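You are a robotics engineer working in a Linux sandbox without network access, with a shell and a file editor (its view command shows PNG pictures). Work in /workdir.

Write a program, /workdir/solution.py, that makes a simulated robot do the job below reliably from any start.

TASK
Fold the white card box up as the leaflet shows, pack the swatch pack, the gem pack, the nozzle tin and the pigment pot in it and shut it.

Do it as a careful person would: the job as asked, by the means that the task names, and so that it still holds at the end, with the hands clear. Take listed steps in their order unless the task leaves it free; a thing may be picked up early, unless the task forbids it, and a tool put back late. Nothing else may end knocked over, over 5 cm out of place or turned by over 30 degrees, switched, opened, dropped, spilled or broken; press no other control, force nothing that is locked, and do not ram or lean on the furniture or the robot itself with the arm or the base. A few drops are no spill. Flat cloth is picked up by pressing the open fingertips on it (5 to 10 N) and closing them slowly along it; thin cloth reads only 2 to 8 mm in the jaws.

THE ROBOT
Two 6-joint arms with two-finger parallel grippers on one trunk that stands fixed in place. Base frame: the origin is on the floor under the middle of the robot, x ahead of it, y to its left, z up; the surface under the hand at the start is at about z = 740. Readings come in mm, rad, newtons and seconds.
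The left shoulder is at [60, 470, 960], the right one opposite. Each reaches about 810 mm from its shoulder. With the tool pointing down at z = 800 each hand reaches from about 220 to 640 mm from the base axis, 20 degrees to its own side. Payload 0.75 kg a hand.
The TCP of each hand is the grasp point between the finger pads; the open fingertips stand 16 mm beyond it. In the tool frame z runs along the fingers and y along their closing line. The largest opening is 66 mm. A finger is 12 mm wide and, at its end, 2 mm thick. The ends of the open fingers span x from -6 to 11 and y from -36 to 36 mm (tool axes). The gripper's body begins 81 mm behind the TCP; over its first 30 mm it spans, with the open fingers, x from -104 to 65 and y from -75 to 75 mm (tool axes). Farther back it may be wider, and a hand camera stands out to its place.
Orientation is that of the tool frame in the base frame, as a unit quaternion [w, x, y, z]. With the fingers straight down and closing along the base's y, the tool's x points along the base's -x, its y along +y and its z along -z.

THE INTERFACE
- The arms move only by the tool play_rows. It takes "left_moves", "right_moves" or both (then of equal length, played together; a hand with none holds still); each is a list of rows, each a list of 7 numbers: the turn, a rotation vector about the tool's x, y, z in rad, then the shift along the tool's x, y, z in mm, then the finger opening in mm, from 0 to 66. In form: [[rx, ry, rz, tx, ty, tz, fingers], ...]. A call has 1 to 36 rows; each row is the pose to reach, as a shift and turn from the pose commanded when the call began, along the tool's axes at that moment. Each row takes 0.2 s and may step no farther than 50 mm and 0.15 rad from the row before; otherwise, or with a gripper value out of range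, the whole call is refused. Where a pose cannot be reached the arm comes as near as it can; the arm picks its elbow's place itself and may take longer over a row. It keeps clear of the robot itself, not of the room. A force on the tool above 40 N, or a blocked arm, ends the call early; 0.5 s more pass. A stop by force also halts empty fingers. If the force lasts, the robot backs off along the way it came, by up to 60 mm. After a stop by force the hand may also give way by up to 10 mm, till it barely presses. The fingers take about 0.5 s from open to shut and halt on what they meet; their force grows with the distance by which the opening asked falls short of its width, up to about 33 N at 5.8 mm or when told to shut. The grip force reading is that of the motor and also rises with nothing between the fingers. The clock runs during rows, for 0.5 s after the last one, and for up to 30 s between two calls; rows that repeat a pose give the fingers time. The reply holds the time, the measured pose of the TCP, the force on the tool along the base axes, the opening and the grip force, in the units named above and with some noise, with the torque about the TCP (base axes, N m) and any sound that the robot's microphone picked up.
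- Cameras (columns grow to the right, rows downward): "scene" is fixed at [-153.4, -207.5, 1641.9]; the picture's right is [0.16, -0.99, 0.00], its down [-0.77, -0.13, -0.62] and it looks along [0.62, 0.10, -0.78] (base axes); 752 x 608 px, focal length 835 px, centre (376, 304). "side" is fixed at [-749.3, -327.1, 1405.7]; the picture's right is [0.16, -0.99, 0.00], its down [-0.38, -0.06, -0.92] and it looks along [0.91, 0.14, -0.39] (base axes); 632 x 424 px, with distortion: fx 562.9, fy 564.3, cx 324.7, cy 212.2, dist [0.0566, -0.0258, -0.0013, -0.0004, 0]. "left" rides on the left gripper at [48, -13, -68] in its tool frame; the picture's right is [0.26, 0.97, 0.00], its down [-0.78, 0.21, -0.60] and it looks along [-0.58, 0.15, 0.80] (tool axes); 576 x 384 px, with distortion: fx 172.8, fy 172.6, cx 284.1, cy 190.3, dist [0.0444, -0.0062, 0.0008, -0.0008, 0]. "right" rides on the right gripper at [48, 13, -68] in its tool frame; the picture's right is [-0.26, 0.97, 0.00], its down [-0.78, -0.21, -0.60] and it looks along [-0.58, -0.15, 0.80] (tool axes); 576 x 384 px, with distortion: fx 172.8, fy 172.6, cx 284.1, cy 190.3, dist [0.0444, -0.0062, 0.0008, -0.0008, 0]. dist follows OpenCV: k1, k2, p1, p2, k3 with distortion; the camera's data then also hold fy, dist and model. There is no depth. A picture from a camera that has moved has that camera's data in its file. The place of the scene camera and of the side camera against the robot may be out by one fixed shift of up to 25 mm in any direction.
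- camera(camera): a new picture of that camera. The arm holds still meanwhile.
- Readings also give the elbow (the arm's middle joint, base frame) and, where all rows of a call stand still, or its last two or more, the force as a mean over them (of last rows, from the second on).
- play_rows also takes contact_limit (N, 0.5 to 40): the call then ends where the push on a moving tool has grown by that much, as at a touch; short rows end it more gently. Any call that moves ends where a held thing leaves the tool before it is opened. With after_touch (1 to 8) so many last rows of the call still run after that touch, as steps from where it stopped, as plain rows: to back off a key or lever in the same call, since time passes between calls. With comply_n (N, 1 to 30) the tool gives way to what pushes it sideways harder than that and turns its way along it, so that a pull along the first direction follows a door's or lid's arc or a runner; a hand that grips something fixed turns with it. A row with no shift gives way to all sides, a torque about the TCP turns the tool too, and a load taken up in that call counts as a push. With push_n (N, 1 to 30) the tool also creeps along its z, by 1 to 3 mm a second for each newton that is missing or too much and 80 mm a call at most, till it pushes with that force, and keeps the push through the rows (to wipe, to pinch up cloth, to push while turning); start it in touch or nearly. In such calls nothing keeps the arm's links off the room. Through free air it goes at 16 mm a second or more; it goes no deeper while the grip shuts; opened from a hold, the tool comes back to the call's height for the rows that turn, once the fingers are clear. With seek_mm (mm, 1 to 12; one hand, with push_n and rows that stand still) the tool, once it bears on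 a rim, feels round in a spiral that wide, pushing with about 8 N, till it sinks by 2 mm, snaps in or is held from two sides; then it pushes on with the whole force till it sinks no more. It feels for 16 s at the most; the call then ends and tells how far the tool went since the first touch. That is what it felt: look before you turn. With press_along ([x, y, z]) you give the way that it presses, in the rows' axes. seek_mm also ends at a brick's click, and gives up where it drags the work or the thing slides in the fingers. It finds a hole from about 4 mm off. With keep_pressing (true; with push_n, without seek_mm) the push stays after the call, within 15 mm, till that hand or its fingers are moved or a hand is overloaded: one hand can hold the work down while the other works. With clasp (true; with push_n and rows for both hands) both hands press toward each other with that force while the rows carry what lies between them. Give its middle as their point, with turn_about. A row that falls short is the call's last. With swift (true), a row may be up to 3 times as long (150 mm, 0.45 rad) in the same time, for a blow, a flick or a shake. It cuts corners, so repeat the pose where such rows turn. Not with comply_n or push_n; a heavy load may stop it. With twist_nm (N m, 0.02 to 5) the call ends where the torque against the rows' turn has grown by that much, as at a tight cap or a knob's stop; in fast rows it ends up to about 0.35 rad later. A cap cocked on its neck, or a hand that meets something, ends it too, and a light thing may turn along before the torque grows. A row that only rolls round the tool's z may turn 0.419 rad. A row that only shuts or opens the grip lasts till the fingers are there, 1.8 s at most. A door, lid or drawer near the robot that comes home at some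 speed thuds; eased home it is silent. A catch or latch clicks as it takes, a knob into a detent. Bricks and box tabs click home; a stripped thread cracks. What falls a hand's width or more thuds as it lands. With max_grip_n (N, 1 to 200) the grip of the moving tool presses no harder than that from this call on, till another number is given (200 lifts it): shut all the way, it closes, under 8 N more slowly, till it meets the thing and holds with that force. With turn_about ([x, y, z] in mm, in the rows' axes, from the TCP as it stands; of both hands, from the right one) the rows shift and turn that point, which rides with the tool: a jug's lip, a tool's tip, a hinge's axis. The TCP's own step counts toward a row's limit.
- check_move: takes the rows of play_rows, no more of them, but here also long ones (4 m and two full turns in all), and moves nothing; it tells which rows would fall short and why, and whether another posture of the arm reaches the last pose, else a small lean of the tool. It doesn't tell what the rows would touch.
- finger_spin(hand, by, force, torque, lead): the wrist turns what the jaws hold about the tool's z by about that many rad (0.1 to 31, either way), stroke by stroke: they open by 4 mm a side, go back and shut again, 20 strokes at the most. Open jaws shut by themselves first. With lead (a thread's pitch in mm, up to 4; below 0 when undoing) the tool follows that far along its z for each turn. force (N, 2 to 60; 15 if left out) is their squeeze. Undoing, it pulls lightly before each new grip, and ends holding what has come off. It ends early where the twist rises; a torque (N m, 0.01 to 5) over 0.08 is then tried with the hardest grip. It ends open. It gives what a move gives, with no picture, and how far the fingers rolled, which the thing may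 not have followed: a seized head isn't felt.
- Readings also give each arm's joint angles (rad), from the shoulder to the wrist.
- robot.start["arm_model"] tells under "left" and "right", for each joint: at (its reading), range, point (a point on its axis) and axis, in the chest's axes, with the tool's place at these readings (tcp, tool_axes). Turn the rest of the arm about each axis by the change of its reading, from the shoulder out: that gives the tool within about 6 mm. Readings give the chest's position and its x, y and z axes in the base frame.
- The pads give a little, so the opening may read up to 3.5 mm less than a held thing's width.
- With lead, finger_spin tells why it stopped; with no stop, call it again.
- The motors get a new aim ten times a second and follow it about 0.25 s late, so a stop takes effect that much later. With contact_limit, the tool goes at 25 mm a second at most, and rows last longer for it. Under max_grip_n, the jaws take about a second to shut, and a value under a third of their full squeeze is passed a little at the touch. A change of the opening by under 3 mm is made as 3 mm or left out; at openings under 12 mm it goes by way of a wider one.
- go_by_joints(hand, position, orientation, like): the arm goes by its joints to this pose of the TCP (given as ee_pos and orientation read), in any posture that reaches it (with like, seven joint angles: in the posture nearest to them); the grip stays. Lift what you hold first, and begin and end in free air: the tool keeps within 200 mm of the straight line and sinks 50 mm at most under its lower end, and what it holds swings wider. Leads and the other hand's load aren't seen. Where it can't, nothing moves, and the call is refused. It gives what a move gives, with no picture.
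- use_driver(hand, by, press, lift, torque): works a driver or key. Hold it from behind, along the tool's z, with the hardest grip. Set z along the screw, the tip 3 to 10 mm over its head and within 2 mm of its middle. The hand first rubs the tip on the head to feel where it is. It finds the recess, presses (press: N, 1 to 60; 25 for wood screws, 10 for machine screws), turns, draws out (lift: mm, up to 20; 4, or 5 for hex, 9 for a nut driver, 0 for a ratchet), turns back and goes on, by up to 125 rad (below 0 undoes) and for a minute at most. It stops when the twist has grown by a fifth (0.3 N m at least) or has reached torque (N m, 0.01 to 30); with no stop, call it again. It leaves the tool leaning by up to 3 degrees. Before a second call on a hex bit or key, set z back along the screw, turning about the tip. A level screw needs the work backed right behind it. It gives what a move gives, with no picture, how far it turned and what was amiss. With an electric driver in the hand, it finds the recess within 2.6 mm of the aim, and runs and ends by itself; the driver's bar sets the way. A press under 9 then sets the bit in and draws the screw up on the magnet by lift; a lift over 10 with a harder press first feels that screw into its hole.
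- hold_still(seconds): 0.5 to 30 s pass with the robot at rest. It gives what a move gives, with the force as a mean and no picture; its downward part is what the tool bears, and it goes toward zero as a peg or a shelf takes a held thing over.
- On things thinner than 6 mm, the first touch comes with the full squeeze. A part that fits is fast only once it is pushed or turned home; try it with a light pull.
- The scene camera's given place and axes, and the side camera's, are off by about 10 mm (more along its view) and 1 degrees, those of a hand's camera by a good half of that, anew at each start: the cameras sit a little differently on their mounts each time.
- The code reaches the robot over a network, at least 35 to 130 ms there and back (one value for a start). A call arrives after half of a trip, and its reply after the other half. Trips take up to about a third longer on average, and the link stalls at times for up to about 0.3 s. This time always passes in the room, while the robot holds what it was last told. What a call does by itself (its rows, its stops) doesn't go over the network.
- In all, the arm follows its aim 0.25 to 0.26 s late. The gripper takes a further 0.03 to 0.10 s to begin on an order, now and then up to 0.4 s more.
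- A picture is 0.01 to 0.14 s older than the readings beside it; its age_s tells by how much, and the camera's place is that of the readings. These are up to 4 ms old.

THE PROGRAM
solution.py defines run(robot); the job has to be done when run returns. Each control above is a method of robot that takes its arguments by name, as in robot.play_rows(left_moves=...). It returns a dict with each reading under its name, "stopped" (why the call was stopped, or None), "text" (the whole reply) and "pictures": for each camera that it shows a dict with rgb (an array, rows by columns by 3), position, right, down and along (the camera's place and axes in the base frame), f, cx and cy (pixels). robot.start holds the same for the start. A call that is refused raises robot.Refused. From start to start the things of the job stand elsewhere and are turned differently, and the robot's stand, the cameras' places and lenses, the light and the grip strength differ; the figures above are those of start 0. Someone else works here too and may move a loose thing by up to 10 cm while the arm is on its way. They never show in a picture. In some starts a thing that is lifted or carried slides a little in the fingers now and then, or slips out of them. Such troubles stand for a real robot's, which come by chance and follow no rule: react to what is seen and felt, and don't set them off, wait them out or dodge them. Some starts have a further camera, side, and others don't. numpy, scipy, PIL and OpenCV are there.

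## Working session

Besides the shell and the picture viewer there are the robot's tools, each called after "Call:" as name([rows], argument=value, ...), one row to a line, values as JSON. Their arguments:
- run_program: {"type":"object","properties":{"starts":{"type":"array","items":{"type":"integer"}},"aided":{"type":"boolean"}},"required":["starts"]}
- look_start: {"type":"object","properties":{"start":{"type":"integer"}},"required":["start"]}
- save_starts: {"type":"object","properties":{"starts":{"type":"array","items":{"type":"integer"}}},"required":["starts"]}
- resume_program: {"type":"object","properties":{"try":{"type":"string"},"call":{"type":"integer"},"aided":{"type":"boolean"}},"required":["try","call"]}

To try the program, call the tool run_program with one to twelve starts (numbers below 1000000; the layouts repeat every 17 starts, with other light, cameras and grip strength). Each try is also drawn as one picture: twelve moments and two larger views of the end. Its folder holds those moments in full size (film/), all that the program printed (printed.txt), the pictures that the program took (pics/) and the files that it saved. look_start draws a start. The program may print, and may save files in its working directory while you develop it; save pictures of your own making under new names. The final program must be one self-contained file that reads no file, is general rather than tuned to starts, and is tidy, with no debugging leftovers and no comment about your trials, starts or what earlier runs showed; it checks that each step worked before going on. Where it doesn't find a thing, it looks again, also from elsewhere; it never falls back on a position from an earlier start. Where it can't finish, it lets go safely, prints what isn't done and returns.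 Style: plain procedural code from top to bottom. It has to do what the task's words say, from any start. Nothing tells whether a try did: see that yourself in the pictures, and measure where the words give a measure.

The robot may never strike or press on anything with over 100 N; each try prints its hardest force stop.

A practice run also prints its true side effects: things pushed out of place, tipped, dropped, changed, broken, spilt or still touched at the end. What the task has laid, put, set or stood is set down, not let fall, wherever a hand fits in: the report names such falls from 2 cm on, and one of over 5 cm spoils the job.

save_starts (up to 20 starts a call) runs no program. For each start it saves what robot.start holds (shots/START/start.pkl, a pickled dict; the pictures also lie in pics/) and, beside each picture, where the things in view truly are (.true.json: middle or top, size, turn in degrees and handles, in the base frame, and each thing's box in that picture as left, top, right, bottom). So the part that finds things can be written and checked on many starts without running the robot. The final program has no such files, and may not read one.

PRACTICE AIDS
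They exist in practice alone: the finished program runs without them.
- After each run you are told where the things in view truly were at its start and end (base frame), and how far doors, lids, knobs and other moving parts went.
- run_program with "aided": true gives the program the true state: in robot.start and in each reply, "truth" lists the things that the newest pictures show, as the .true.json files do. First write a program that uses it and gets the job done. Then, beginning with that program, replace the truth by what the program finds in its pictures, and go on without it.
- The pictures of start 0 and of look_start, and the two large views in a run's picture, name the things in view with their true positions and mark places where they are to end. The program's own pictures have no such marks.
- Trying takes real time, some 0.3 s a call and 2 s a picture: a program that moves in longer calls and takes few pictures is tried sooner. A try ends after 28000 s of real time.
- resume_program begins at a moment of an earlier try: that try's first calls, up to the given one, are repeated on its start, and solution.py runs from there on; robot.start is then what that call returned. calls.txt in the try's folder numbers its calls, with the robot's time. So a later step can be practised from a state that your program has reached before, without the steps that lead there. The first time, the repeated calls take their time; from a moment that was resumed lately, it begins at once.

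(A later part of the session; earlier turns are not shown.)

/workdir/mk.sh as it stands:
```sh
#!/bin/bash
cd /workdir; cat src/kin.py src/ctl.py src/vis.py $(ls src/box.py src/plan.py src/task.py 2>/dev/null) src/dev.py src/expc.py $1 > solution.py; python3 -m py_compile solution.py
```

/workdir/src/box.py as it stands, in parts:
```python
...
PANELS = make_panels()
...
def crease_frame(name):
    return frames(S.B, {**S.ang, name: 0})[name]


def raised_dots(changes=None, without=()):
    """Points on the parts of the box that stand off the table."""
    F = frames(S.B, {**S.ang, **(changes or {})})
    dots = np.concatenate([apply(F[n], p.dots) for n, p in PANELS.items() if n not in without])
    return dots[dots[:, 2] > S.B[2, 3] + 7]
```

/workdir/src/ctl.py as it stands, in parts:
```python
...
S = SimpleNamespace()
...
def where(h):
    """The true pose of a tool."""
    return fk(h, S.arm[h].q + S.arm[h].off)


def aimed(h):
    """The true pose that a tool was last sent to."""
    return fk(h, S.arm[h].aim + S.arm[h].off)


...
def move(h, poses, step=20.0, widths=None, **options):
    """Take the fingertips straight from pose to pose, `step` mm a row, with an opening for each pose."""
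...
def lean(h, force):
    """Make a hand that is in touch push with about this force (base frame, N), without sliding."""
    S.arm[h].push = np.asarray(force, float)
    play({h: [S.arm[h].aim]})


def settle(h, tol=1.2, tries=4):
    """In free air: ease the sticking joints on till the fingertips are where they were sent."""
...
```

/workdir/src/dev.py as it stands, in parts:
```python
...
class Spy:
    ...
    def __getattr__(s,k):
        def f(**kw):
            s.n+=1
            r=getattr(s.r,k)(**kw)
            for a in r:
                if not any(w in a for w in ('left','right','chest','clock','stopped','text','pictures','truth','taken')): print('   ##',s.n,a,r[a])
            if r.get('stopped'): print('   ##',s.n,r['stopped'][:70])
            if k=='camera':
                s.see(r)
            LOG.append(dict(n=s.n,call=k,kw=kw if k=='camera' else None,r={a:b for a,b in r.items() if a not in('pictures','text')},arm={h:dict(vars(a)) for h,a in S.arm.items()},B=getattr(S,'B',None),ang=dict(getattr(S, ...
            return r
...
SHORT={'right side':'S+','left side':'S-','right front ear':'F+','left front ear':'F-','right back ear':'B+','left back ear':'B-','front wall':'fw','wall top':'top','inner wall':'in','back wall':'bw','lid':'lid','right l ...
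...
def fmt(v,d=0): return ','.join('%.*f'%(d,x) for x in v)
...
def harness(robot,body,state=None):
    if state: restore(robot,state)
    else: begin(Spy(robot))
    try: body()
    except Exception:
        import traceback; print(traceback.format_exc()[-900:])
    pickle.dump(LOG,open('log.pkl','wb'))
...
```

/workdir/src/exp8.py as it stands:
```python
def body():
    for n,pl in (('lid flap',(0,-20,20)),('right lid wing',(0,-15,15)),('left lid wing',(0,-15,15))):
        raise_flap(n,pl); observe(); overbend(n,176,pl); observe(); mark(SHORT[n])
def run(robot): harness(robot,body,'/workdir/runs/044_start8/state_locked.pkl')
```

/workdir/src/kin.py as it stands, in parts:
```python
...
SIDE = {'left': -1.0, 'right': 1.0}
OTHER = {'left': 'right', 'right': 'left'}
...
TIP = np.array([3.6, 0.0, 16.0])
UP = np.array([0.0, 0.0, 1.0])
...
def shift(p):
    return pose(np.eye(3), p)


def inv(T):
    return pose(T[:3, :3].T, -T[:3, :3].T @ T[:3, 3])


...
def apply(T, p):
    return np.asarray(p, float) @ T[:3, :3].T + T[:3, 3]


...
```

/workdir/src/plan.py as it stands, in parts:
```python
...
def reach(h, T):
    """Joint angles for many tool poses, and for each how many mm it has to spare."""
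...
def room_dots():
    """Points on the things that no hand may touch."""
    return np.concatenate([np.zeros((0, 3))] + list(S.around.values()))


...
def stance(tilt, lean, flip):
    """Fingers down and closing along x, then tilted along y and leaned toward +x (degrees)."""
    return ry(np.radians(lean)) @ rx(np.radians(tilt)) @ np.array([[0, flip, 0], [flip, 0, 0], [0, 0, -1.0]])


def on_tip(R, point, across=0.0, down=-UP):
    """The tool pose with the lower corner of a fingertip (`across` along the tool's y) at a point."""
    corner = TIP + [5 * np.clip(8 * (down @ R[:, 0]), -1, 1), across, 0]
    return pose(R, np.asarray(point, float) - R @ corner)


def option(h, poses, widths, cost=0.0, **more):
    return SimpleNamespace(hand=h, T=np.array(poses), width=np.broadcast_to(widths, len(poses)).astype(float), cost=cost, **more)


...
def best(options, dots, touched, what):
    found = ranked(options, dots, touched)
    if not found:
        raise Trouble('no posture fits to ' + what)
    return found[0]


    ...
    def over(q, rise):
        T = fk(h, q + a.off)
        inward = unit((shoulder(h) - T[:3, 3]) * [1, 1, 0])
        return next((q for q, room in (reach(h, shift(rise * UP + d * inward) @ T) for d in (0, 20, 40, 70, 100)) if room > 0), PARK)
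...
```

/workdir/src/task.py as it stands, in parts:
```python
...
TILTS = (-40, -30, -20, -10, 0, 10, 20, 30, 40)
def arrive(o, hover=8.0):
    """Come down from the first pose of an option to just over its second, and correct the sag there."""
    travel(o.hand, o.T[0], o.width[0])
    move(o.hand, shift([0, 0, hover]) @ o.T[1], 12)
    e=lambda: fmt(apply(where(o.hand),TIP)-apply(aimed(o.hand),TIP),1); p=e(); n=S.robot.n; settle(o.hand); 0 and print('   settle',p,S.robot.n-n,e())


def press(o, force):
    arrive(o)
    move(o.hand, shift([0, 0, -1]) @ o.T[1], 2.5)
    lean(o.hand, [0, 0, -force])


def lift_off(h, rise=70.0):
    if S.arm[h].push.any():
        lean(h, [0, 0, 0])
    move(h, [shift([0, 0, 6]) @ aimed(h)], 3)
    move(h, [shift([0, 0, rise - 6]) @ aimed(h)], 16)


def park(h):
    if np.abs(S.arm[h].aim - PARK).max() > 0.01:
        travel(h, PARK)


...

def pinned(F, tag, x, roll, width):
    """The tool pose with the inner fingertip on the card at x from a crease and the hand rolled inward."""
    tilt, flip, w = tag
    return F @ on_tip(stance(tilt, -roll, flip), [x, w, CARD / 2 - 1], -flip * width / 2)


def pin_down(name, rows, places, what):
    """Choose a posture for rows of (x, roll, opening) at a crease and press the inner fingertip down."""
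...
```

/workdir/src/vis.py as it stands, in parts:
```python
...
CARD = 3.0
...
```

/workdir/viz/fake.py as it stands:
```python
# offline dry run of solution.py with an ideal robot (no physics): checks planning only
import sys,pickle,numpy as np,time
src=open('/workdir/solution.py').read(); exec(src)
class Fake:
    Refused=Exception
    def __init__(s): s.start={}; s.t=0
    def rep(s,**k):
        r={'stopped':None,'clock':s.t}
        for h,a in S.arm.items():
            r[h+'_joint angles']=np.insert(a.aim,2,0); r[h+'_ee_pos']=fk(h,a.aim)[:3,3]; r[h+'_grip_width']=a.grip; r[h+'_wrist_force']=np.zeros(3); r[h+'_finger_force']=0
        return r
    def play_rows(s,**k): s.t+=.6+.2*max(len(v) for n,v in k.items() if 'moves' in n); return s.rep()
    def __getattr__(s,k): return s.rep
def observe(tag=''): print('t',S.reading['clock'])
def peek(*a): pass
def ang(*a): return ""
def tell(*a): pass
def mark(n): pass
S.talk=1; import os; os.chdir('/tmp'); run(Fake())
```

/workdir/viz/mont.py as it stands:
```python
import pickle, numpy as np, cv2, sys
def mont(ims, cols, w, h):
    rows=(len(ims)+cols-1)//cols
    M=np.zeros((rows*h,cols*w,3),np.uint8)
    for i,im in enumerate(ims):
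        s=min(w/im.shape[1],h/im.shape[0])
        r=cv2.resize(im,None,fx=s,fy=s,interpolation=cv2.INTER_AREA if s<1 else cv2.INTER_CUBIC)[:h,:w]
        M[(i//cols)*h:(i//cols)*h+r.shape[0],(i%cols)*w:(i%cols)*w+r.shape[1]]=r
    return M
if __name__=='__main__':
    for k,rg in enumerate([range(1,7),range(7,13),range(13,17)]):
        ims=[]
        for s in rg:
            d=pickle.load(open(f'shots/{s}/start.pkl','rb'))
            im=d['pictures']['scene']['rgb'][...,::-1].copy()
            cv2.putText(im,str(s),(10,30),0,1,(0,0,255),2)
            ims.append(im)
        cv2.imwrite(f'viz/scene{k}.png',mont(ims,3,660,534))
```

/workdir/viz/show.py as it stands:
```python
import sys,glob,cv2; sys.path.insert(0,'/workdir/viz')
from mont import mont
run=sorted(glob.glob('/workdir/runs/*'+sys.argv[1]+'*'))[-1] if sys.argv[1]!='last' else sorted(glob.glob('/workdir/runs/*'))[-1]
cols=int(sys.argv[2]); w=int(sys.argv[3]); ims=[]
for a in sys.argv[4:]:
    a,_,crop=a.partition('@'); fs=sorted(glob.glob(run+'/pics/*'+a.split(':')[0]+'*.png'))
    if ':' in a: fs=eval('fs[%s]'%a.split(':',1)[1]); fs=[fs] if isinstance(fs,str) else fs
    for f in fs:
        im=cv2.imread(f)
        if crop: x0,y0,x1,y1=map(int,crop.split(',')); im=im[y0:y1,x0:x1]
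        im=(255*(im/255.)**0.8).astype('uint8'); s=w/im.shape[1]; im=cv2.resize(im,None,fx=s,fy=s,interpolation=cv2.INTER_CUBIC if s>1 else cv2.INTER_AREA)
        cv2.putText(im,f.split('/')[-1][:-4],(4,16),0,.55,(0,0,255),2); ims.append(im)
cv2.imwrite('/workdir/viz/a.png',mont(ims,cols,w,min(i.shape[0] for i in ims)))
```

View /workdir/viz/leaf8.png

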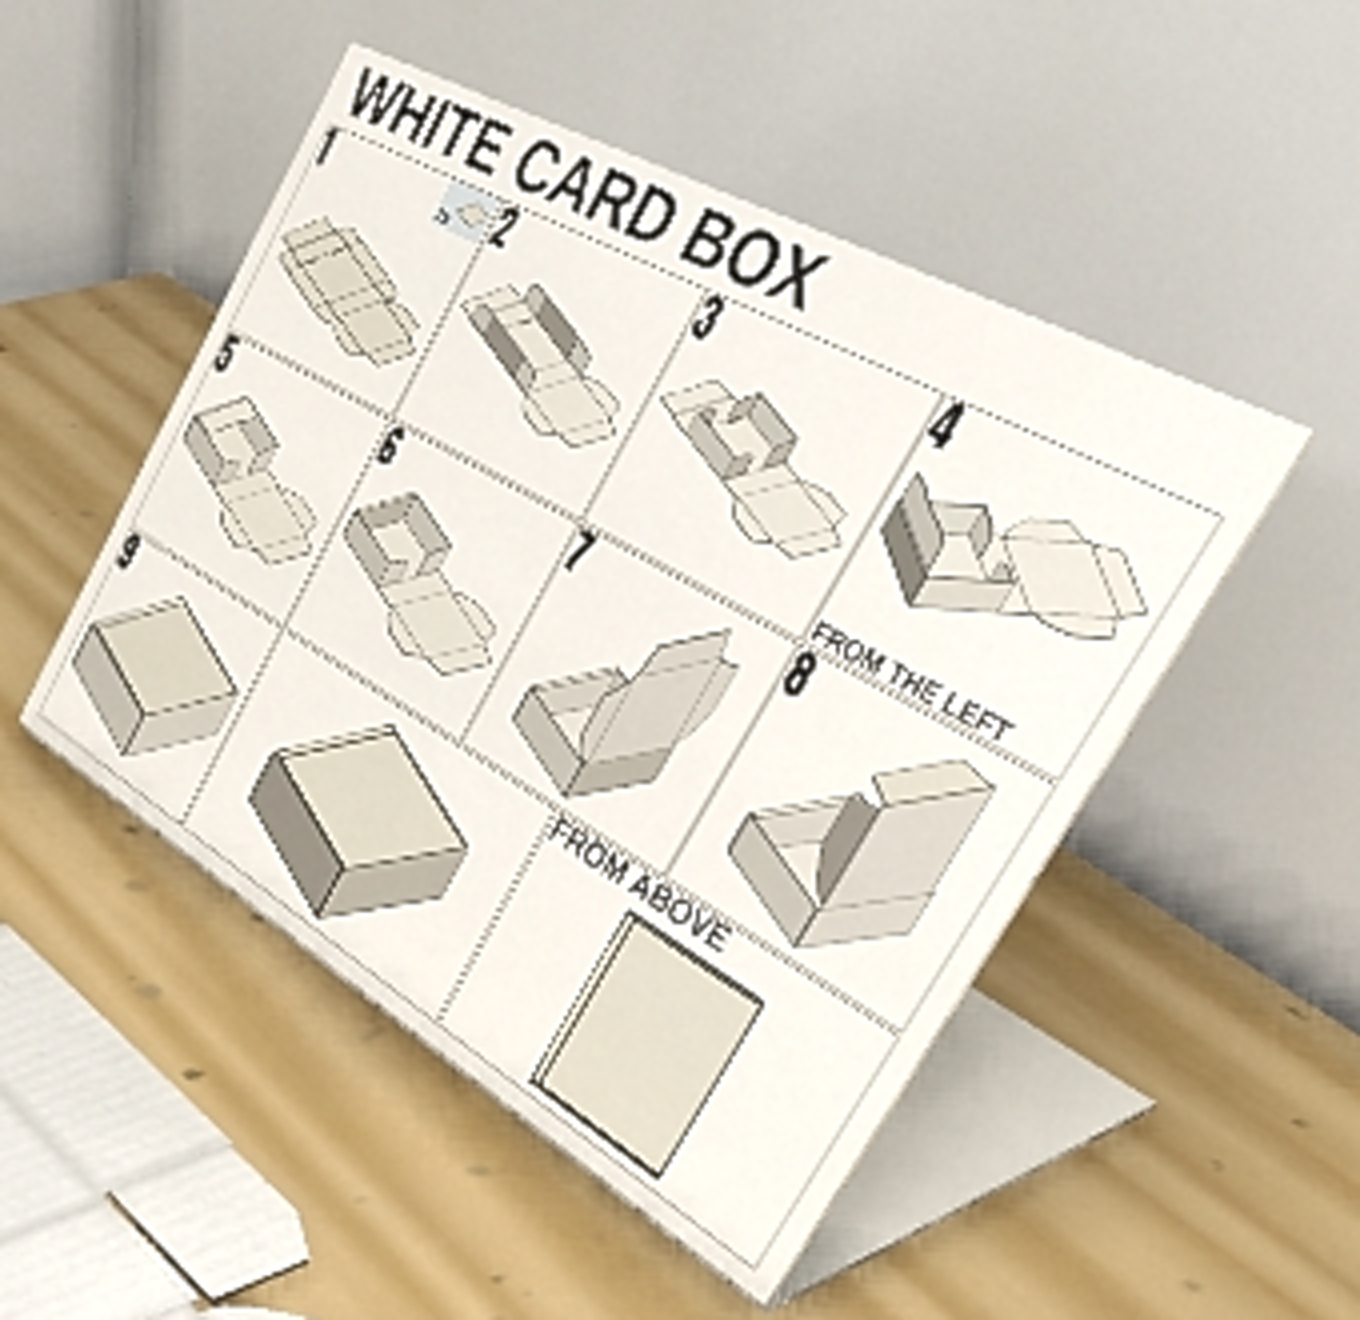

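```bash
cd /workdir && cat runs/045_start8/printed.txt | cut -c1-200; ls runs/045_start8/pics | tail -12; ls runs/045_start8
```

```text
  pin lid flap right (0, -1, 0) [42.3  3.8 99.  39.6]
  nip 49.0/53.3 lid=0.0 flap=0.8 box 420 18 742 -173 r -293,-0,2 miss -3.9,-0.2,1.2 F -6,3,26 w49
  rolled lid=0.0 flap=54.7 box 420 18 742 -173 r -285,-0,21 miss -0.5,-0.3,1.0 F -4,3,21 w44
  nip 40.0/44.6 lid=-0.0 flap=28.4 box 420 17 742 -174 r -292,-0,3 miss -2.2,-0.3,1.5 F -7,7,22 w40
  rolled lid=-0.0 flap=78.0 box 420 18 742 -174 r -284,-0,18 miss -1.6,-0.3,1.3 F -6,6,23 w36
  nip 29.8/38.2 lid=-0.0 flap=45.8 box 420 18 742 -174 r -287,-0,3 miss -1.1,-0.1,1.2 F -4,6,22 w30
  rolled lid=0.0 flap=112.1 box 422 20 742 -174 r -275,-2,9 miss -3.7,-1.9,5.7 F -11,11,27 w15
[445]  t=794: [ 420.   20. -263.] S+=89 S-=89 B+=85 B-=84 top=85 in=93 bw=0 lid=0 W+=0 W-=0 flap=63
  pin lid flap right (0, -1, 0) [62.  34.4 99.  33.6]
  over 4.7 lid=0.0 flap=159.9 box 420 20 742 -173 r -244,0,8 miss -6.7,0.3,4.6 F -10,12,29 w13
[459]  t=814: [ 421.   24. -263.] S+=89 S-=89 B+=85 B-=84 in=93 bw=0 lid=0 W+=0 W-=0 flap=93
== mark flap call 459 t 814.0
  pin right lid wing right (0, -1, 0) [35.3  3.9 70.4  9.9]
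  nip 53.2/53.7 lid=0.0 W+=0.4 box 422 24 742 -174 r -216,102,1 miss -0.3,3.1,0.8 F -5,12,24 w53
  rolled lid=0.0 W+=54.5 box 423 24 742 -174 r -216,96,21 miss 0.2,0.7,-1.2 F -4,9,24 w44
  nip 40.5/44.9 lid=0.0 W+=28.2 box 423 24 742 -174 r -216,101,3 miss -0.0,2.5,0.8 F -4,12,26 w40
  rolled lid=0.0 W+=80.2 box 423 24 742 -174 r -216,93,18 miss 0.3,1.2,1.0 F -4,11,24 w36
  nip 31.2/38.5 lid=0.0 W+=47.2 box 424 25 742 -174 r -216,96,3 miss 0.2,-0.1,0.8 F -2,9,23 w31
  rolled lid=0.0 W+=96.2 box 424 25 742 -174 r -215,89,14 miss 0.7,0.6,0.6 F -3,9,25 w28
  nip 25.0/34.0 lid=0.0 W+=56.4 box 425 26 742 -173 r -216,92,3 miss 0.4,-2.0,0.8 F -0,3,22 w25
  rolled lid=0.0 W+=117.4 box 429 27 742 -174 r -214,79,7 miss 2.1,-1.4,3.7 F -5,13,27 w11
[501]  t=874: [ 428.   26. -264.] S+=89 S-=89 B+=85 B-=83 top=85 bw=0 lid=0 W+=67 W-=0 flap=93
  pin right lid wing right (0, -1, 0) [55.  34.6 99.  22.4]
  over 5.0 lid=0.0 W+=165.2 box 428 26 742 -174 r -215,49,7 miss 0.9,5.3,3.6 F -6,15,28 w12
   ## 510 stops so far 1, the hardest at 45 N
   ## 510 stopped in row 2 (right hand): the force on the tool passed its limit 
Traceback (most recent call last):
  File "solution.py", line 1077, in harness
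    try: body()
         ~~~~^^
  File "solution.py", line 1120, in body
    raise_flap(n,pl); observe(); overbend(n,176,pl); observe(); mark(SHORT[n])
                                 ~~~~~~~~^^^^^^^^^^
  File "solution.py", line 1034, in overbend
    move(h, [at(*row) for row in rows[-2::-1]], 6, [row[2] for row in rows[-2::-1]])
    ~~~~^^^^^^^^^^^^^^^^^^^^^^^^^^^^^^^^^^^^^^^^^^^^^^^^^^^^^^^^^^^^^^^^^^^^^^^^^^^^
  File "solution.py", line 266, in move
    play({h: path}, {h: grips}, **options)
    ~~~~^^^^^^^^^^^^^^^^^^^^^^^^^^^^^^^^^^
  File "solution.py", line 239, in play
    raise Trouble(fault)
<run_path>.Trouble: stopped in row 2 (right hand): the force on the tool passed its limit at 45 N (the readings are from after the stop); the commanded pose is now the measured one

544_right.json
544_right.png
548_right.json
548_right.png
553_scene.json
553_scene.png
554_left.json
554_left.png
555_right.json
555_right.png
563_right.json
563_right.png
calls.txt
film
film.png
log.pkl
pics
printed.txt
solution.py
state_flap.pkl
```

```bash
cd /workdir && python3 - <<'E'
s=open('src/task.py').read()
i=s.index('def pinned(F, tag')
s=s[:i]+'''def pinned(F, tag, pin, roll, width):
    """The tool pose with the inner fingertip on the card, `pin` mm inside of a crease, and the hand rolled inward."""
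    tilt, flip, w = tag
    return F @ on_tip(stance(tilt, -roll, flip), [-pin, w, CARD / 2 - 1], -flip * width / 2)


def bend_rows(length, now, top, pin=None):
    """One pass of a fold: where the inner fingertip pins the card, rows of (roll, opening, squeeze), and the angle that they reach."""
    c, s = np.cos(np.radians(now)), np.sin(np.radians(now))
    edge, high = length * c + 1.5 * s, length * s
    if now < 12:
        pin = pin or 8.0
        return pin, [(-3, min(pin + edge + 5, 66), 0)] + [(roll, pin + edge - 3, 7) for roll in (-3, -2.9, 14, 30, 46)], 52
    pin = pin or min(61 - edge, length + 3)
    roll = 40 if now < 50 else np.interp(top, [90, 130], [6, 26])
    r = np.radians(roll)
    if now < 50:
        rows = [(0, 66, 0)]
        for k in np.linspace(0, r, 5):
            lift = min((high + pin * np.sin(k)) / length, 0.9)
            rows.append((np.degrees(k), length * np.sqrt(1 - lift ** 2) + pin * np.cos(k) - 0.08 * high, 3.5))
        top = min(top, 130)
    else:
        top = min(top, 88 + roll + np.degrees(np.arcsin(min(pin * np.cos(r) / length, 1))))
        rows = [(0, 66, 0), (roll / 2, 63, 0), (roll, min(pin * np.cos(r) + 18, 60), 0)]
    a = np.radians(top)
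    return pin, rows + [(roll, (1.5 + pin * np.sin(a) - 1.5 * np.cos(a)) / np.sin(a - r), 1.5)], top


def fold_flap(name, top, places):
    """Fold a panel with one hand: a fingertip pins the card inside of the crease and the other finger takes the panel up and over."""
    F, length, now, passes = crease_frame(name), PANELS[name].length, S.ang[name], []
    while not passes or (passes[-1][2] < top - 8 and len(passes) < 4):
        passes.append(bend_rows(length, now, top))
        now = 0.55 * passes[-1][2] - 1
    rows = [(pin, roll, width) for pin, part, _ in passes for roll, width, _ in (part[0], part[-2], part[-1])]
    options = []
    for tag in [(tilt, flip, w) for tilt in TILTS for flip in (1, -1) for w in places]:
        poses = [shift(UP) @ pinned(F, tag, *row) for row in rows]
        options += [option(h, [shift(65 * UP) @ poses[0]] + poses, [rows[0][2]] + [r[2] for r in rows], abs(tag[0]) / 100 + abs(tag[2]) / 300, tag=tag) for h in SIDE]
    moving = [n for n, p in PANELS.items() if name in (n, p.parent)]
    o = best(options, np.concatenate([raised_dots(without=moving), room_dots()]), None, 'fold the ' + name)
    h = o.hand
    print('  flap', name, o.hand, o.tag, o.margins)
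    def t(n): tell(h,n+' '+ang(h,SHORT[name]))

    def pin_place():
        return apply(where(h), TIP - [0, o.tag[1] * S.reading[h + '_grip_width'] / 2, 0])
    park(OTHER[h])
    arrive(o)
    for k in range(len(passes)):
        F = crease_frame(name)
        pin, rows, _ = bend_rows(length, S.ang[name], top)
        down = pinned(F, o.tag, pin, *rows[0][:2])
        if k:
            move(h, [shift(8 * UP) @ aimed(h), shift(8 * UP) @ down], 6, 66)
            settle(h)
        move(h, down, 2.5)
        lean(h, [0, 0, -17])
        first = pin_place()
        _, rows, reached = bend_rows(length, S.ang[name], top, -apply(inv(F), first)[0])
        move(h, [pinned(F, o.tag, pin, *r[:2]) for r in rows[1:]], 4, [r[1] - r[2] for r in rows[1:]], max_grip_n=11 if reached < 60 else 200)
        S.robot.hold_still(seconds=0.5 if 60 < reached < top - 8 else 3); t('pin %.1f/%.1f w%.1f to %d'%(-apply(inv(F), first)[0],pin,rows[-1][1],reached))
        S.ang[name] = (0.58 if reached > top - 8 else 0.54) * reached
        lean(h, [0, 0, -6])
        roll, width = rows[-1][:2]
        back = [(roll * 0.8, (width + 66) / 2), (roll * 0.4, 66), (0, 66)]
        move(h, [pinned(F, o.tag, pin, *r) for r in back], 6, [r[1] for r in back])
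        S.B = shift((pin_place() - first) * [1, 1, 0]) @ S.B; t('back %s'%fmt(pin_place() - first,1))
        S.arm[h].push = np.zeros(3)
    lift_off(h)
'''
open('src/task.py','w').write(s)
open('src/exp8.py','w').write('''def body():
    for n,top,pl in (('left lid wing',162,(0,-15,15)),('right lid wing',162,(0,-15,15)),('lid flap',172,(0,-20,20))):
        fold_flap(n,top,pl); print('  B',S.B[:2,3]); observe(); print('  B',S.B[:2,3]); mark(SHORT[n])
def run(robot): harness(robot,body,'/workdir/runs/044_start8/state_locked.pkl')
''')
E
./mk.sh src/exp8.py && python3 viz/fake.py
```

```text
  flap left lid wing right (0, -1, 0) [16.1 19.4 99.  22.5]
  B [415.6  16.2]
t 40.6
  B [415.6  16.2]
  flap right lid wing right (0, -1, 0) [49.1 19.4 68.4  8.5]
  B [415.6  16.2]
t 81.0
  B [415.6  16.2]
  flap lid flap right (0, -1, 20) [41.9 19.5 99.  19.8]
  B [415.6  16.2]
t 119.6
  B [415.6  16.2]
```

Call:
resume_program(try="044_start8", call=411, aided=true)

```text
start 8: the program ran to its end; ended at 896 s after 102 calls; force stops 1, the hardest at 45 N; side effects: kit box flap is still touched; picture: runs/046_start8/film.png
truly, at the start (base frame, mm): white card box middle [451.0, -26.0, 741.0], turned -178.0 degrees; swatch pack middle [340.0, 253.0, 750.0], turned -175.0 degrees; white card box inside top [451.0, -28.0, 743.0], turned -178.0 degrees; gem pack middle [545.0, 210.0, 750.0], turned -103.0 degrees; nozzle tin middle [527.0, 305.0, 750.0], turned 120.0 degrees; pigment pot middle [620.0, 288.0, 751.0], turned -149.0 degrees; white card box right side middle [338.0, -31.0, 741.0], turned to -0.0 degrees (shut 90.0, open 0.0); white card box right back ear middle [343.0, -133.0, 741.0], turned to 0.0 degrees (shut 90.0, open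 0.0); white card box right front ear middle [334.0, 72.0, 741.0], turned to -0.0 degrees (shut 90.0, open 0.0); white card box back wall middle [456.0, -129.0, 741.0], turned to -0.0 degrees (shut 90.0, open 0.0); white card box front wall middle [447.0, 77.0, 741.0], turned to -0.0 degrees (shut 90.0, open 0.0); white card box wall top middle [446.0, 107.0, 741.0], turned to -0.0 degrees (shut 90.0, open 0.0); white card box inner wall middle [445.0, 137.0, 741.0], turned to -0.0 degrees (shut 90.0, open 0.0); white card box right lid wing middle [358.0, -234.0, 741.0], turned to 0.0 degrees (shut 90.0, open 0.0); white card box left side middle [564.0, -21.0, 741.0], turned to -0.0 degrees (shut 90.0, open 0.0); white card box lid middle [460.0, -227.0, 741.0], turned to 0.0 degrees (shut 90.0, open 0.0)
truly, at the end (base frame, mm): white card box middle [441.0, 45.0, 742.0], turned -175.0 degrees; swatch pack middle [340.0, 253.0, 750.0], turned -175.0 degrees; white card box inside top [441.0, 43.0, 743.0], turned -175.0 degrees; gem pack middle [545.0, 210.0, 750.0], turned -103.0 degrees; nozzle tin middle [527.0, 305.0, 750.0], turned 120.0 degrees; pigment pot middle [620.0, 288.0, 751.0], turned -149.0 degrees; white card box lid flap middle [463.0, -236.0, 762.0], turned to 65.8 degrees (shut 90.0, open 0.0); white card box lid middle [457.0, -156.0, 742.0], turned to 0.1 degrees (shut 90.0, open 0.0); white card box right lid wing middle [358.0, -167.0, 752.0], turned to 31.8 degrees (shut 90.0, open 0.0); white card box left lid wing middle [557.0, -151.0, 750.0], turned to 25.7 degrees (shut 90.0, open 0.0); white card box back wall middle [449.0, -58.0, 742.0], turned to -0.0 degrees (shut 90.0, open 0.0); white card box right back ear middle [389.0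, -36.0, 769.0], turned to 84.8 degrees (shut 90.0, open 0.0); white card box left back ear middle [504.0, -27.0, 769.0], turned to 83.6 degrees (shut 90.0, open 0.0); white card box right side middle [354.0, 38.0, 768.0], turned to 89.0 degrees (shut 90.0, open 0.0); white card box left side middle [527.0, 52.0, 768.0], turned to 89.0 degrees (shut 90.0, open 0.0); white card box inner wall middle [435.0, 114.0, 769.0], turned to 93.4 degrees (shut 90.0, open 0.0)
truly, parts that move: white card box right side turns from 90 (shut) to 0 (open) degrees: -0 at the start, -0 to 89.1 on the way, 89 at the end; white card box right back ear turns from 90 (shut) to 0 (open) degrees: 0 at the start, 0 to 85.4 on the way, 84.8 at the end; white card box right front ear turns from 90 (shut) to 0 (open) degrees: -0 at the start, -0 to 89.6 on the way, 89.6 at the end; white card box back wall turns from 90 (shut) to 0 (open) degrees: -0 at the start, -0.1 to -0 on the way, -0 at the end; white card box front wall turns from 90 (shut) to 0 (open) degrees: -0 at the start, -0 to 89.5 on the way, 89.5 at the end; white card box wall top turns from 90 (shut) to 0 (open) degrees: -0 at the start, -0 to 85.8 on the way, 85.8 at the end; white card box inner wall turns from 90 (shut) to 0 (open) degrees: -0 at the start, -0 to 93.4 on the way, 93.4 at the end; white card box right lid wing turns from 90 (shut) to 0 (open) degrees: 0 at the start, 0 to 62.3 on the way, 31.8 at the end
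12.0 F 3,-10,13 w31
  back 1.8,2.1,0.6 W-=25.7 box 392 20 742 -176 r -217,-68,4 miss 1.1,1.1,1.7 F -2,7,6 w66
  B [420.9  21.7]
[457]  t=805: [ 392.   20. -266.] S+=89 S-=89 B+=85 B-=84 bw=0 lid=0 W+=0 W-=25 flap=0
  B [388.6  17.2]
== mark W- call 457 t 805.3
  flap right lid wing right (0, -1, 0) [44.5 19.5 30.4 47.6]
  pin 6.4/8.0 w49.1 to 52 W+=52.0 box 392 20 742 -176 r -215,97,20 miss 1.1,5.5,0.1 F -2,10,21 w43
   ## 466 stopped in row 1 (right hand): the held thing left the tool; the comma
  back 1.1,-0.4,2.0 W+=26.2 box 396 23 742 -174 r -215,108,5 miss 0.5,-0.5,2.7 F 3,-4,-3 w64
  pin 18.0/20.0 w16.2 to 130 W+=62.2 box 408 28 742 -174 r -212,75,20 miss 3.7,7.1,12.9 F -4,16,34 w34
  back 1.6,-0.4,0.6 W+=31.1 box 410 23 742 -175 r -216,97,4 miss -1.0,0.3,1.5 F 4,-2,5 w66
  pin 44.4/44.1 w24.0 to 162 W+=50.0 box 435 29 742 -174 r -212,54,14 miss 4.3,5.6,6.6 F -6,14,30 w36
  back 3.0,-1.1,0.7 W+=31.8 box 439 26 742 -175 r -215,71,3 miss -0.2,-3.2,1.3 F 3,-4,4 w66
  B [394.3  15.3]
[495]  t=860: [ 438.   26. -266.] S+=89 S-=89 B+=85 B-=83 top=85 bw=0 lid=0 W+=31 W-=25 flap=0
  B [434.6  23.2]
== mark W+ call 495 t 860.2
  flap lid flap right (0, 1, 0) [46.7 19.5 99.  32.4]
   ## 502 stopped in row 18 (right hand): the held thing left the tool; the comm
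  pin 6.8/8.0 w49.1 to 52 flap=49.2 box 439 28 741 -176 r -287,-0,21 miss -5.3,-0.3,1.3 F -7,4,10 w41
  back 0.7,0.8,1.7 flap=24.7 box 439 33 742 -176 r -298,-0,5 miss 0.6,-1.1,3.1 F 3,-5,-3 w64
   ## 513 stops so far 1, the hardest at 45 N
   ## 513 stopped in row 18 (right hand): the force on the tool passed its limit
arness
    try: body()
         ~~~~^^
  File "solution.py", line 1130, in body
    fold_flap(n,top,pl); print('  B',S.B[:2,3]); observe(); print('  B',S.B[:2,3]); mark(SHORT[n])
    ~~~~~~~~~^^^^^^^^^^
  File "solution.py", line 1037, in fold_flap
    move(h, [pinned(F, o.tag, pin, *r[:2]) for r in rows[1:]], 4, [r[1] - r[2] for r in rows[1:]], max_grip_n=11 if reached < 60 else 200)
    ~~~~^^^^^^^^^^^^^^^^^^^^^^^^^^^^^^^^^^^^^^^^^^^^^^^^^^^^^^^^^^^^^^^^^^^^^^^^^^^^^^^^^^^^^^^^^^^^^^^^^^^^^^^^^^^^^^^^^^^^^^^^^^^^^^^^^^
  File "solution.py", line 266, in move
    play({h: path}, {h: grips}, **options)
    ~~~~^^^^^^^^^^^^^^^^^^^^^^^^^^^^^^^^^^
  File "solution.py", line 239, in play
    raise Trouble(fault)
<run_path>.Trouble: stopped in row 18 (right hand): the force on the tool passed its limit at 45 N (the readings are from after the stop); the commanded pose is now the measured one
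```

```bash
cd /workdir && head -22 runs/046_start8/printed.txt | cut -c1-170; python3 viz/show.py 046 3 500 right:-22:-7 ; cat viz/lg.py
```

```text
  flap left lid wing right (0, -1, 0) [16.1 19.4 99.  22.5]
   ## 421 stopped in row 18 (right hand): the held thing left the tool; the comm
  pin 7.5/8.0 w50.2 to 52 W-=19.7 box 418 19 742 -174 r -216,-91,19 miss -0.2,0.1,-0.6 F 1,-4,11 w41
  back 1.5,2.9,1.1 W-=19.7 box 416 18 742 -174 r -217,-107,5 miss 2.1,-1.4,3.5 F -2,7,2 w64
  pin 18.2/20.0 w16.4 to 130 W-=55.1 box 413 18 742 -175 r -216,-81,20 miss -0.3,-12.9,12.8 F 1,-11,22 w38
  back 2.0,0.6,0.6 W-=27.6 box 413 20 742 -175 r -215,-97,4 miss 0.9,-3.7,2.4 F -2,7,8 w66
  pin 47.0/44.1 w25.1 to 162 W-=50.3 box 394 19 742 -177 r -218,-59,19 miss -1.7,-9.5,12.0 F 3,-10,13 w31
  back 1.8,2.1,0.6 W-=25.7 box 392 20 742 -176 r -217,-68,4 miss 1.1,1.1,1.7 F -2,7,6 w66
  B [420.9  21.7]
[457]  t=805: [ 392.   20. -266.] S+=89 S-=89 B+=85 B-=84 bw=0 lid=0 W+=0 W-=25 flap=0
  B [388.6  17.2]
== mark W- call 457 t 805.3
  flap right lid wing right (0, -1, 0) [44.5 19.5 30.4 47.6]
  pin 6.4/8.0 w49.1 to 52 W+=52.0 box 392 20 742 -176 r -215,97,20 miss 1.1,5.5,0.1 F -2,10,21 w43
   ## 466 stopped in row 1 (right hand): the held thing left the tool; the comma
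  back 1.1,-0.4,2.0 W+=26.2 box 396 23 742 -174 r -215,108,5 miss 0.5,-0.5,2.7 F 3,-4,-3 w64
  pin 18.0/20.0 w16.2 to 130 W+=62.2 box 408 28 742 -174 r -212,75,20 miss 3.7,7.1,12.9 F -4,16,34 w34
  back 1.6,-0.4,0.6 W+=31.1 box 410 23 742 -175 r -216,97,4 miss -1.0,0.3,1.5 F 4,-2,5 w66
  pin 44.4/44.1 w24.0 to 162 W+=50.0 box 435 29 742 -174 r -212,54,14 miss 4.3,5.6,6.6 F -6,14,30 w36
  back 3.0,-1.1,0.7 W+=31.8 box 439 26 742 -175 r -215,71,3 miss -0.2,-3.2,1.3 F 3,-4,4 w66
  B [394.3  15.3]
[495]  t=860: [ 438.   26. -266.] S+=89 S-=89 B+=85 B-=83 top=85 bw=0 lid=0 W+=31 W-=25 flap=0
# python3 viz/lg.py RUN from to : tip, miss, force in box frame per call
import sys,pickle,glob,numpy as np
exec(open('/workdir/solution.py').read())
run_=sorted(glob.glob('/workdir/runs/'+sys.argv[1]+'*'))[-1]
L=pickle.load(open(run_+'/log.pkl','rb'))
for e in L:
    if int(sys.argv[2])<=e['n']<=int(sys.argv[3]) and e['call']!='camera':
        out='%d %s'%(e['n'],e['call'][:4]); Bi=inv(e['B'])
        for h in (sys.argv[4:] or SIDE):
            a=e['arm'][h]; q=read_q(e['r'],h); t=apply(Bi@fk(h,q+a['off']),TIP); m=t-apply(Bi@fk(h,a['aim']+a['off']),TIP)
            out+=' | %s %s miss %s F %s w %.0f'%(h[0],t.round(),m.round(),(Bi[:3,:3]@e['r'][h+'_wrist_force']).round(),e['r'][h+'_grip_width'])
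        print(out)
```

View /workdir/viz/a.png

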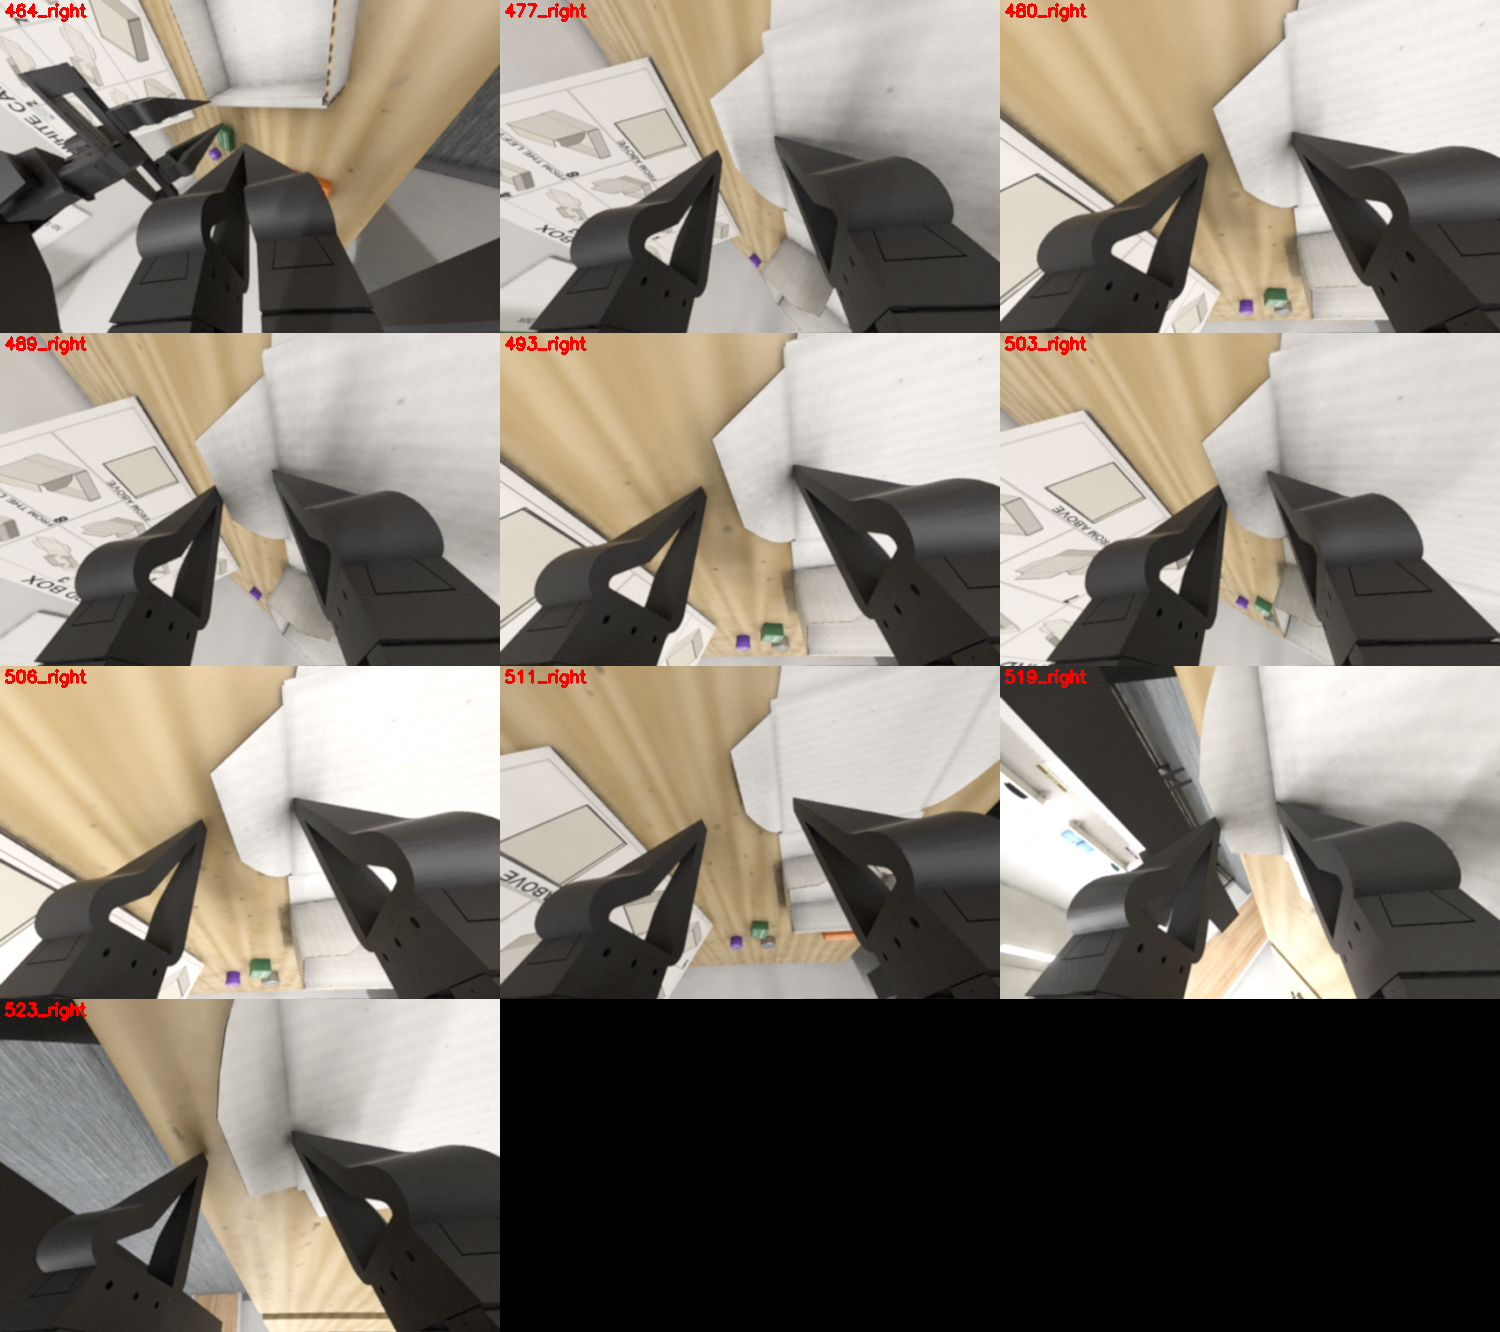

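```bash
cd /workdir && python3 - <<'E'
s=open('src/task.py').read()
i=s.index('def bend_rows(')
s=s[:i]+'''def pin_down(name, rows, places):
    """Choose a posture for rows of (pin, roll, opening) at a crease and press the inner fingertip down."""
    F, options = crease_frame(name), []
    for tag in [(tilt, flip, w) for tilt in TILTS for flip in (1, -1) for w in places]:
        poses = [shift(UP) @ pinned(F, tag, *row) for row in rows]
        options += [option(h, [shift(55 * UP) @ poses[0]] + poses, [rows[0][2]] + [r[2] for r in rows], abs(tag[0]) / 100 + abs(tag[2]) / 300, tag=tag) for h in SIDE]
    moving = [n for n, p in PANELS.items() if name in (n, p.parent)]
    o = best(options, np.concatenate([raised_dots(without=moving), room_dots()]), None, 'fold the ' + name)
    print('  pin', name, o.hand, o.tag, o.margins)
    park(OTHER[o.hand])
    press(o, 17)
    return o.hand, lambda *row: pinned(F, o.tag, *row)


def nip_up(name, places, passes):
    """Raise a panel with one hand: one fingertip pins the crease, the other finger nips the edge, and the hand rolls."""
    length = PANELS[name].length
    wide = min(length + 10, 66)
    h, at = pin_down(name, [(5, -3, wide), (3, 24, length), (3, 46, length - 12)], places)
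    def t(n): tell(h,n+' '+ang(h,SHORT[name]))
    for k in range(passes):
        move(h, at(3, -3 * (k == 0), length * np.cos(np.radians(S.ang[name]))), 4, 0, max_grip_n=11)
        move(h, aimed(h))
        width = S.reading[h + '_grip_width']
        move(h, [at(3, roll, max(width - 2, 10)) for roll in (15, 30, 46)], 5)
        S.robot.hold_still(seconds=2); t('rolled %.1f'%width)
        S.ang[name] = 0.55 * (S.ang[name] + 49)
        S.arm[h].push = np.array([0, 0, -9.0])
        move(h, [at(3, 30, (width + wide) / 2), at(3, 15, wide), at(3, 0, wide)], 7, [(width + wide) / 2, wide, wide])
        S.arm[h].push = np.array([0, 0, -17.0 * (k + 1 < passes)])
    lift_off(h, 55)


def lay_over(name, top, places):
    """Pin the card well inside of a raised panel and close the jaws, which lays the panel over toward the angle `top`."""
    length, now = PANELS[name].length, np.radians(S.ang[name])
    pin = min(60 - length * np.cos(now), length + 5)
    roll = np.interp(top, [90, 130], [6, 26 + 9 * (pin < 40)])
    r = np.radians(roll)
    a = min(np.radians(top), np.pi / 2 + r + np.arcsin(min(pin * np.cos(r) / length, 1)))
    end = (1.5 + pin * np.sin(a) - 1.5 * np.cos(a)) / np.sin(a - r)
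    rows = [(pin, 0, 66), (pin, roll / 2, 59), (pin, roll, 47), (pin, roll, (47 + end) / 2), (pin, roll, end)]
    h, at = pin_down(name, rows, places)
    move(h, [at(*row) for row in rows[1:]], 3, [row[2] - 1.5 for row in rows[1:]], max_grip_n=200 if top > 100 else 7)
    S.robot.hold_still(seconds=3); tell(h,'over pin %.0f w%.1f to %.0f '%(pin,end,np.degrees(a))+ang(h,SHORT[name]))
    lean(h, [0, 0, -6])
    move(h, [at(*row) for row in rows[-2::-1]], 5, [row[2] for row in rows[-2::-1]])
    S.ang[name] = 0.58 * np.degrees(a)
    lift_off(h, 55)
'''
open('src/task.py','w').write(s)
open('src/exp8.py','w').write('''def body():
    for n,top,pl in (('left lid wing',162,(0,-15,15)),('right lid wing',162,(0,-15,15)),('lid flap',172,(0,-20,20))):
        nip_up(n,pl,3); observe(); lay_over(n,top,pl); observe(); mark(SHORT[n])
def run(robot): harness(robot,body,'/workdir/runs/044_start8/state_locked.pkl')
''')
s=open('src/dev.py').read()
s=s.replace("if r.get('stopped'): print","if r.get('stopped') and 'held thing' not in r['stopped']: print")
open('src/dev.py','w').write(s)
E
./mk.sh src/exp8.py && python3 viz/fake.py
```

```text
  pin left lid wing right (0, -1, 0) [20.9 13.8 99.  32.6]
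t 34.60000000000001
  pin left lid wing right (-10, -1, 0) [35.5 24.2 99.  21. ]
t 51.0
  pin right lid wing right (0, -1, 0) [48.2 13.8 66.9 23.1]
t 85.40000000000002
  pin right lid wing right (0, -1, 0) [56.2 28.5 92.8 11.3]
t 101.60000000000002
  pin lid flap right (0, -1, 0) [50.2 13.6 99.  14.7]
t 133.40000000000003
  pin lid flap right (0, 1, -20) [57.6 28.4 85.7 29. ]
t 154.60000000000008
```

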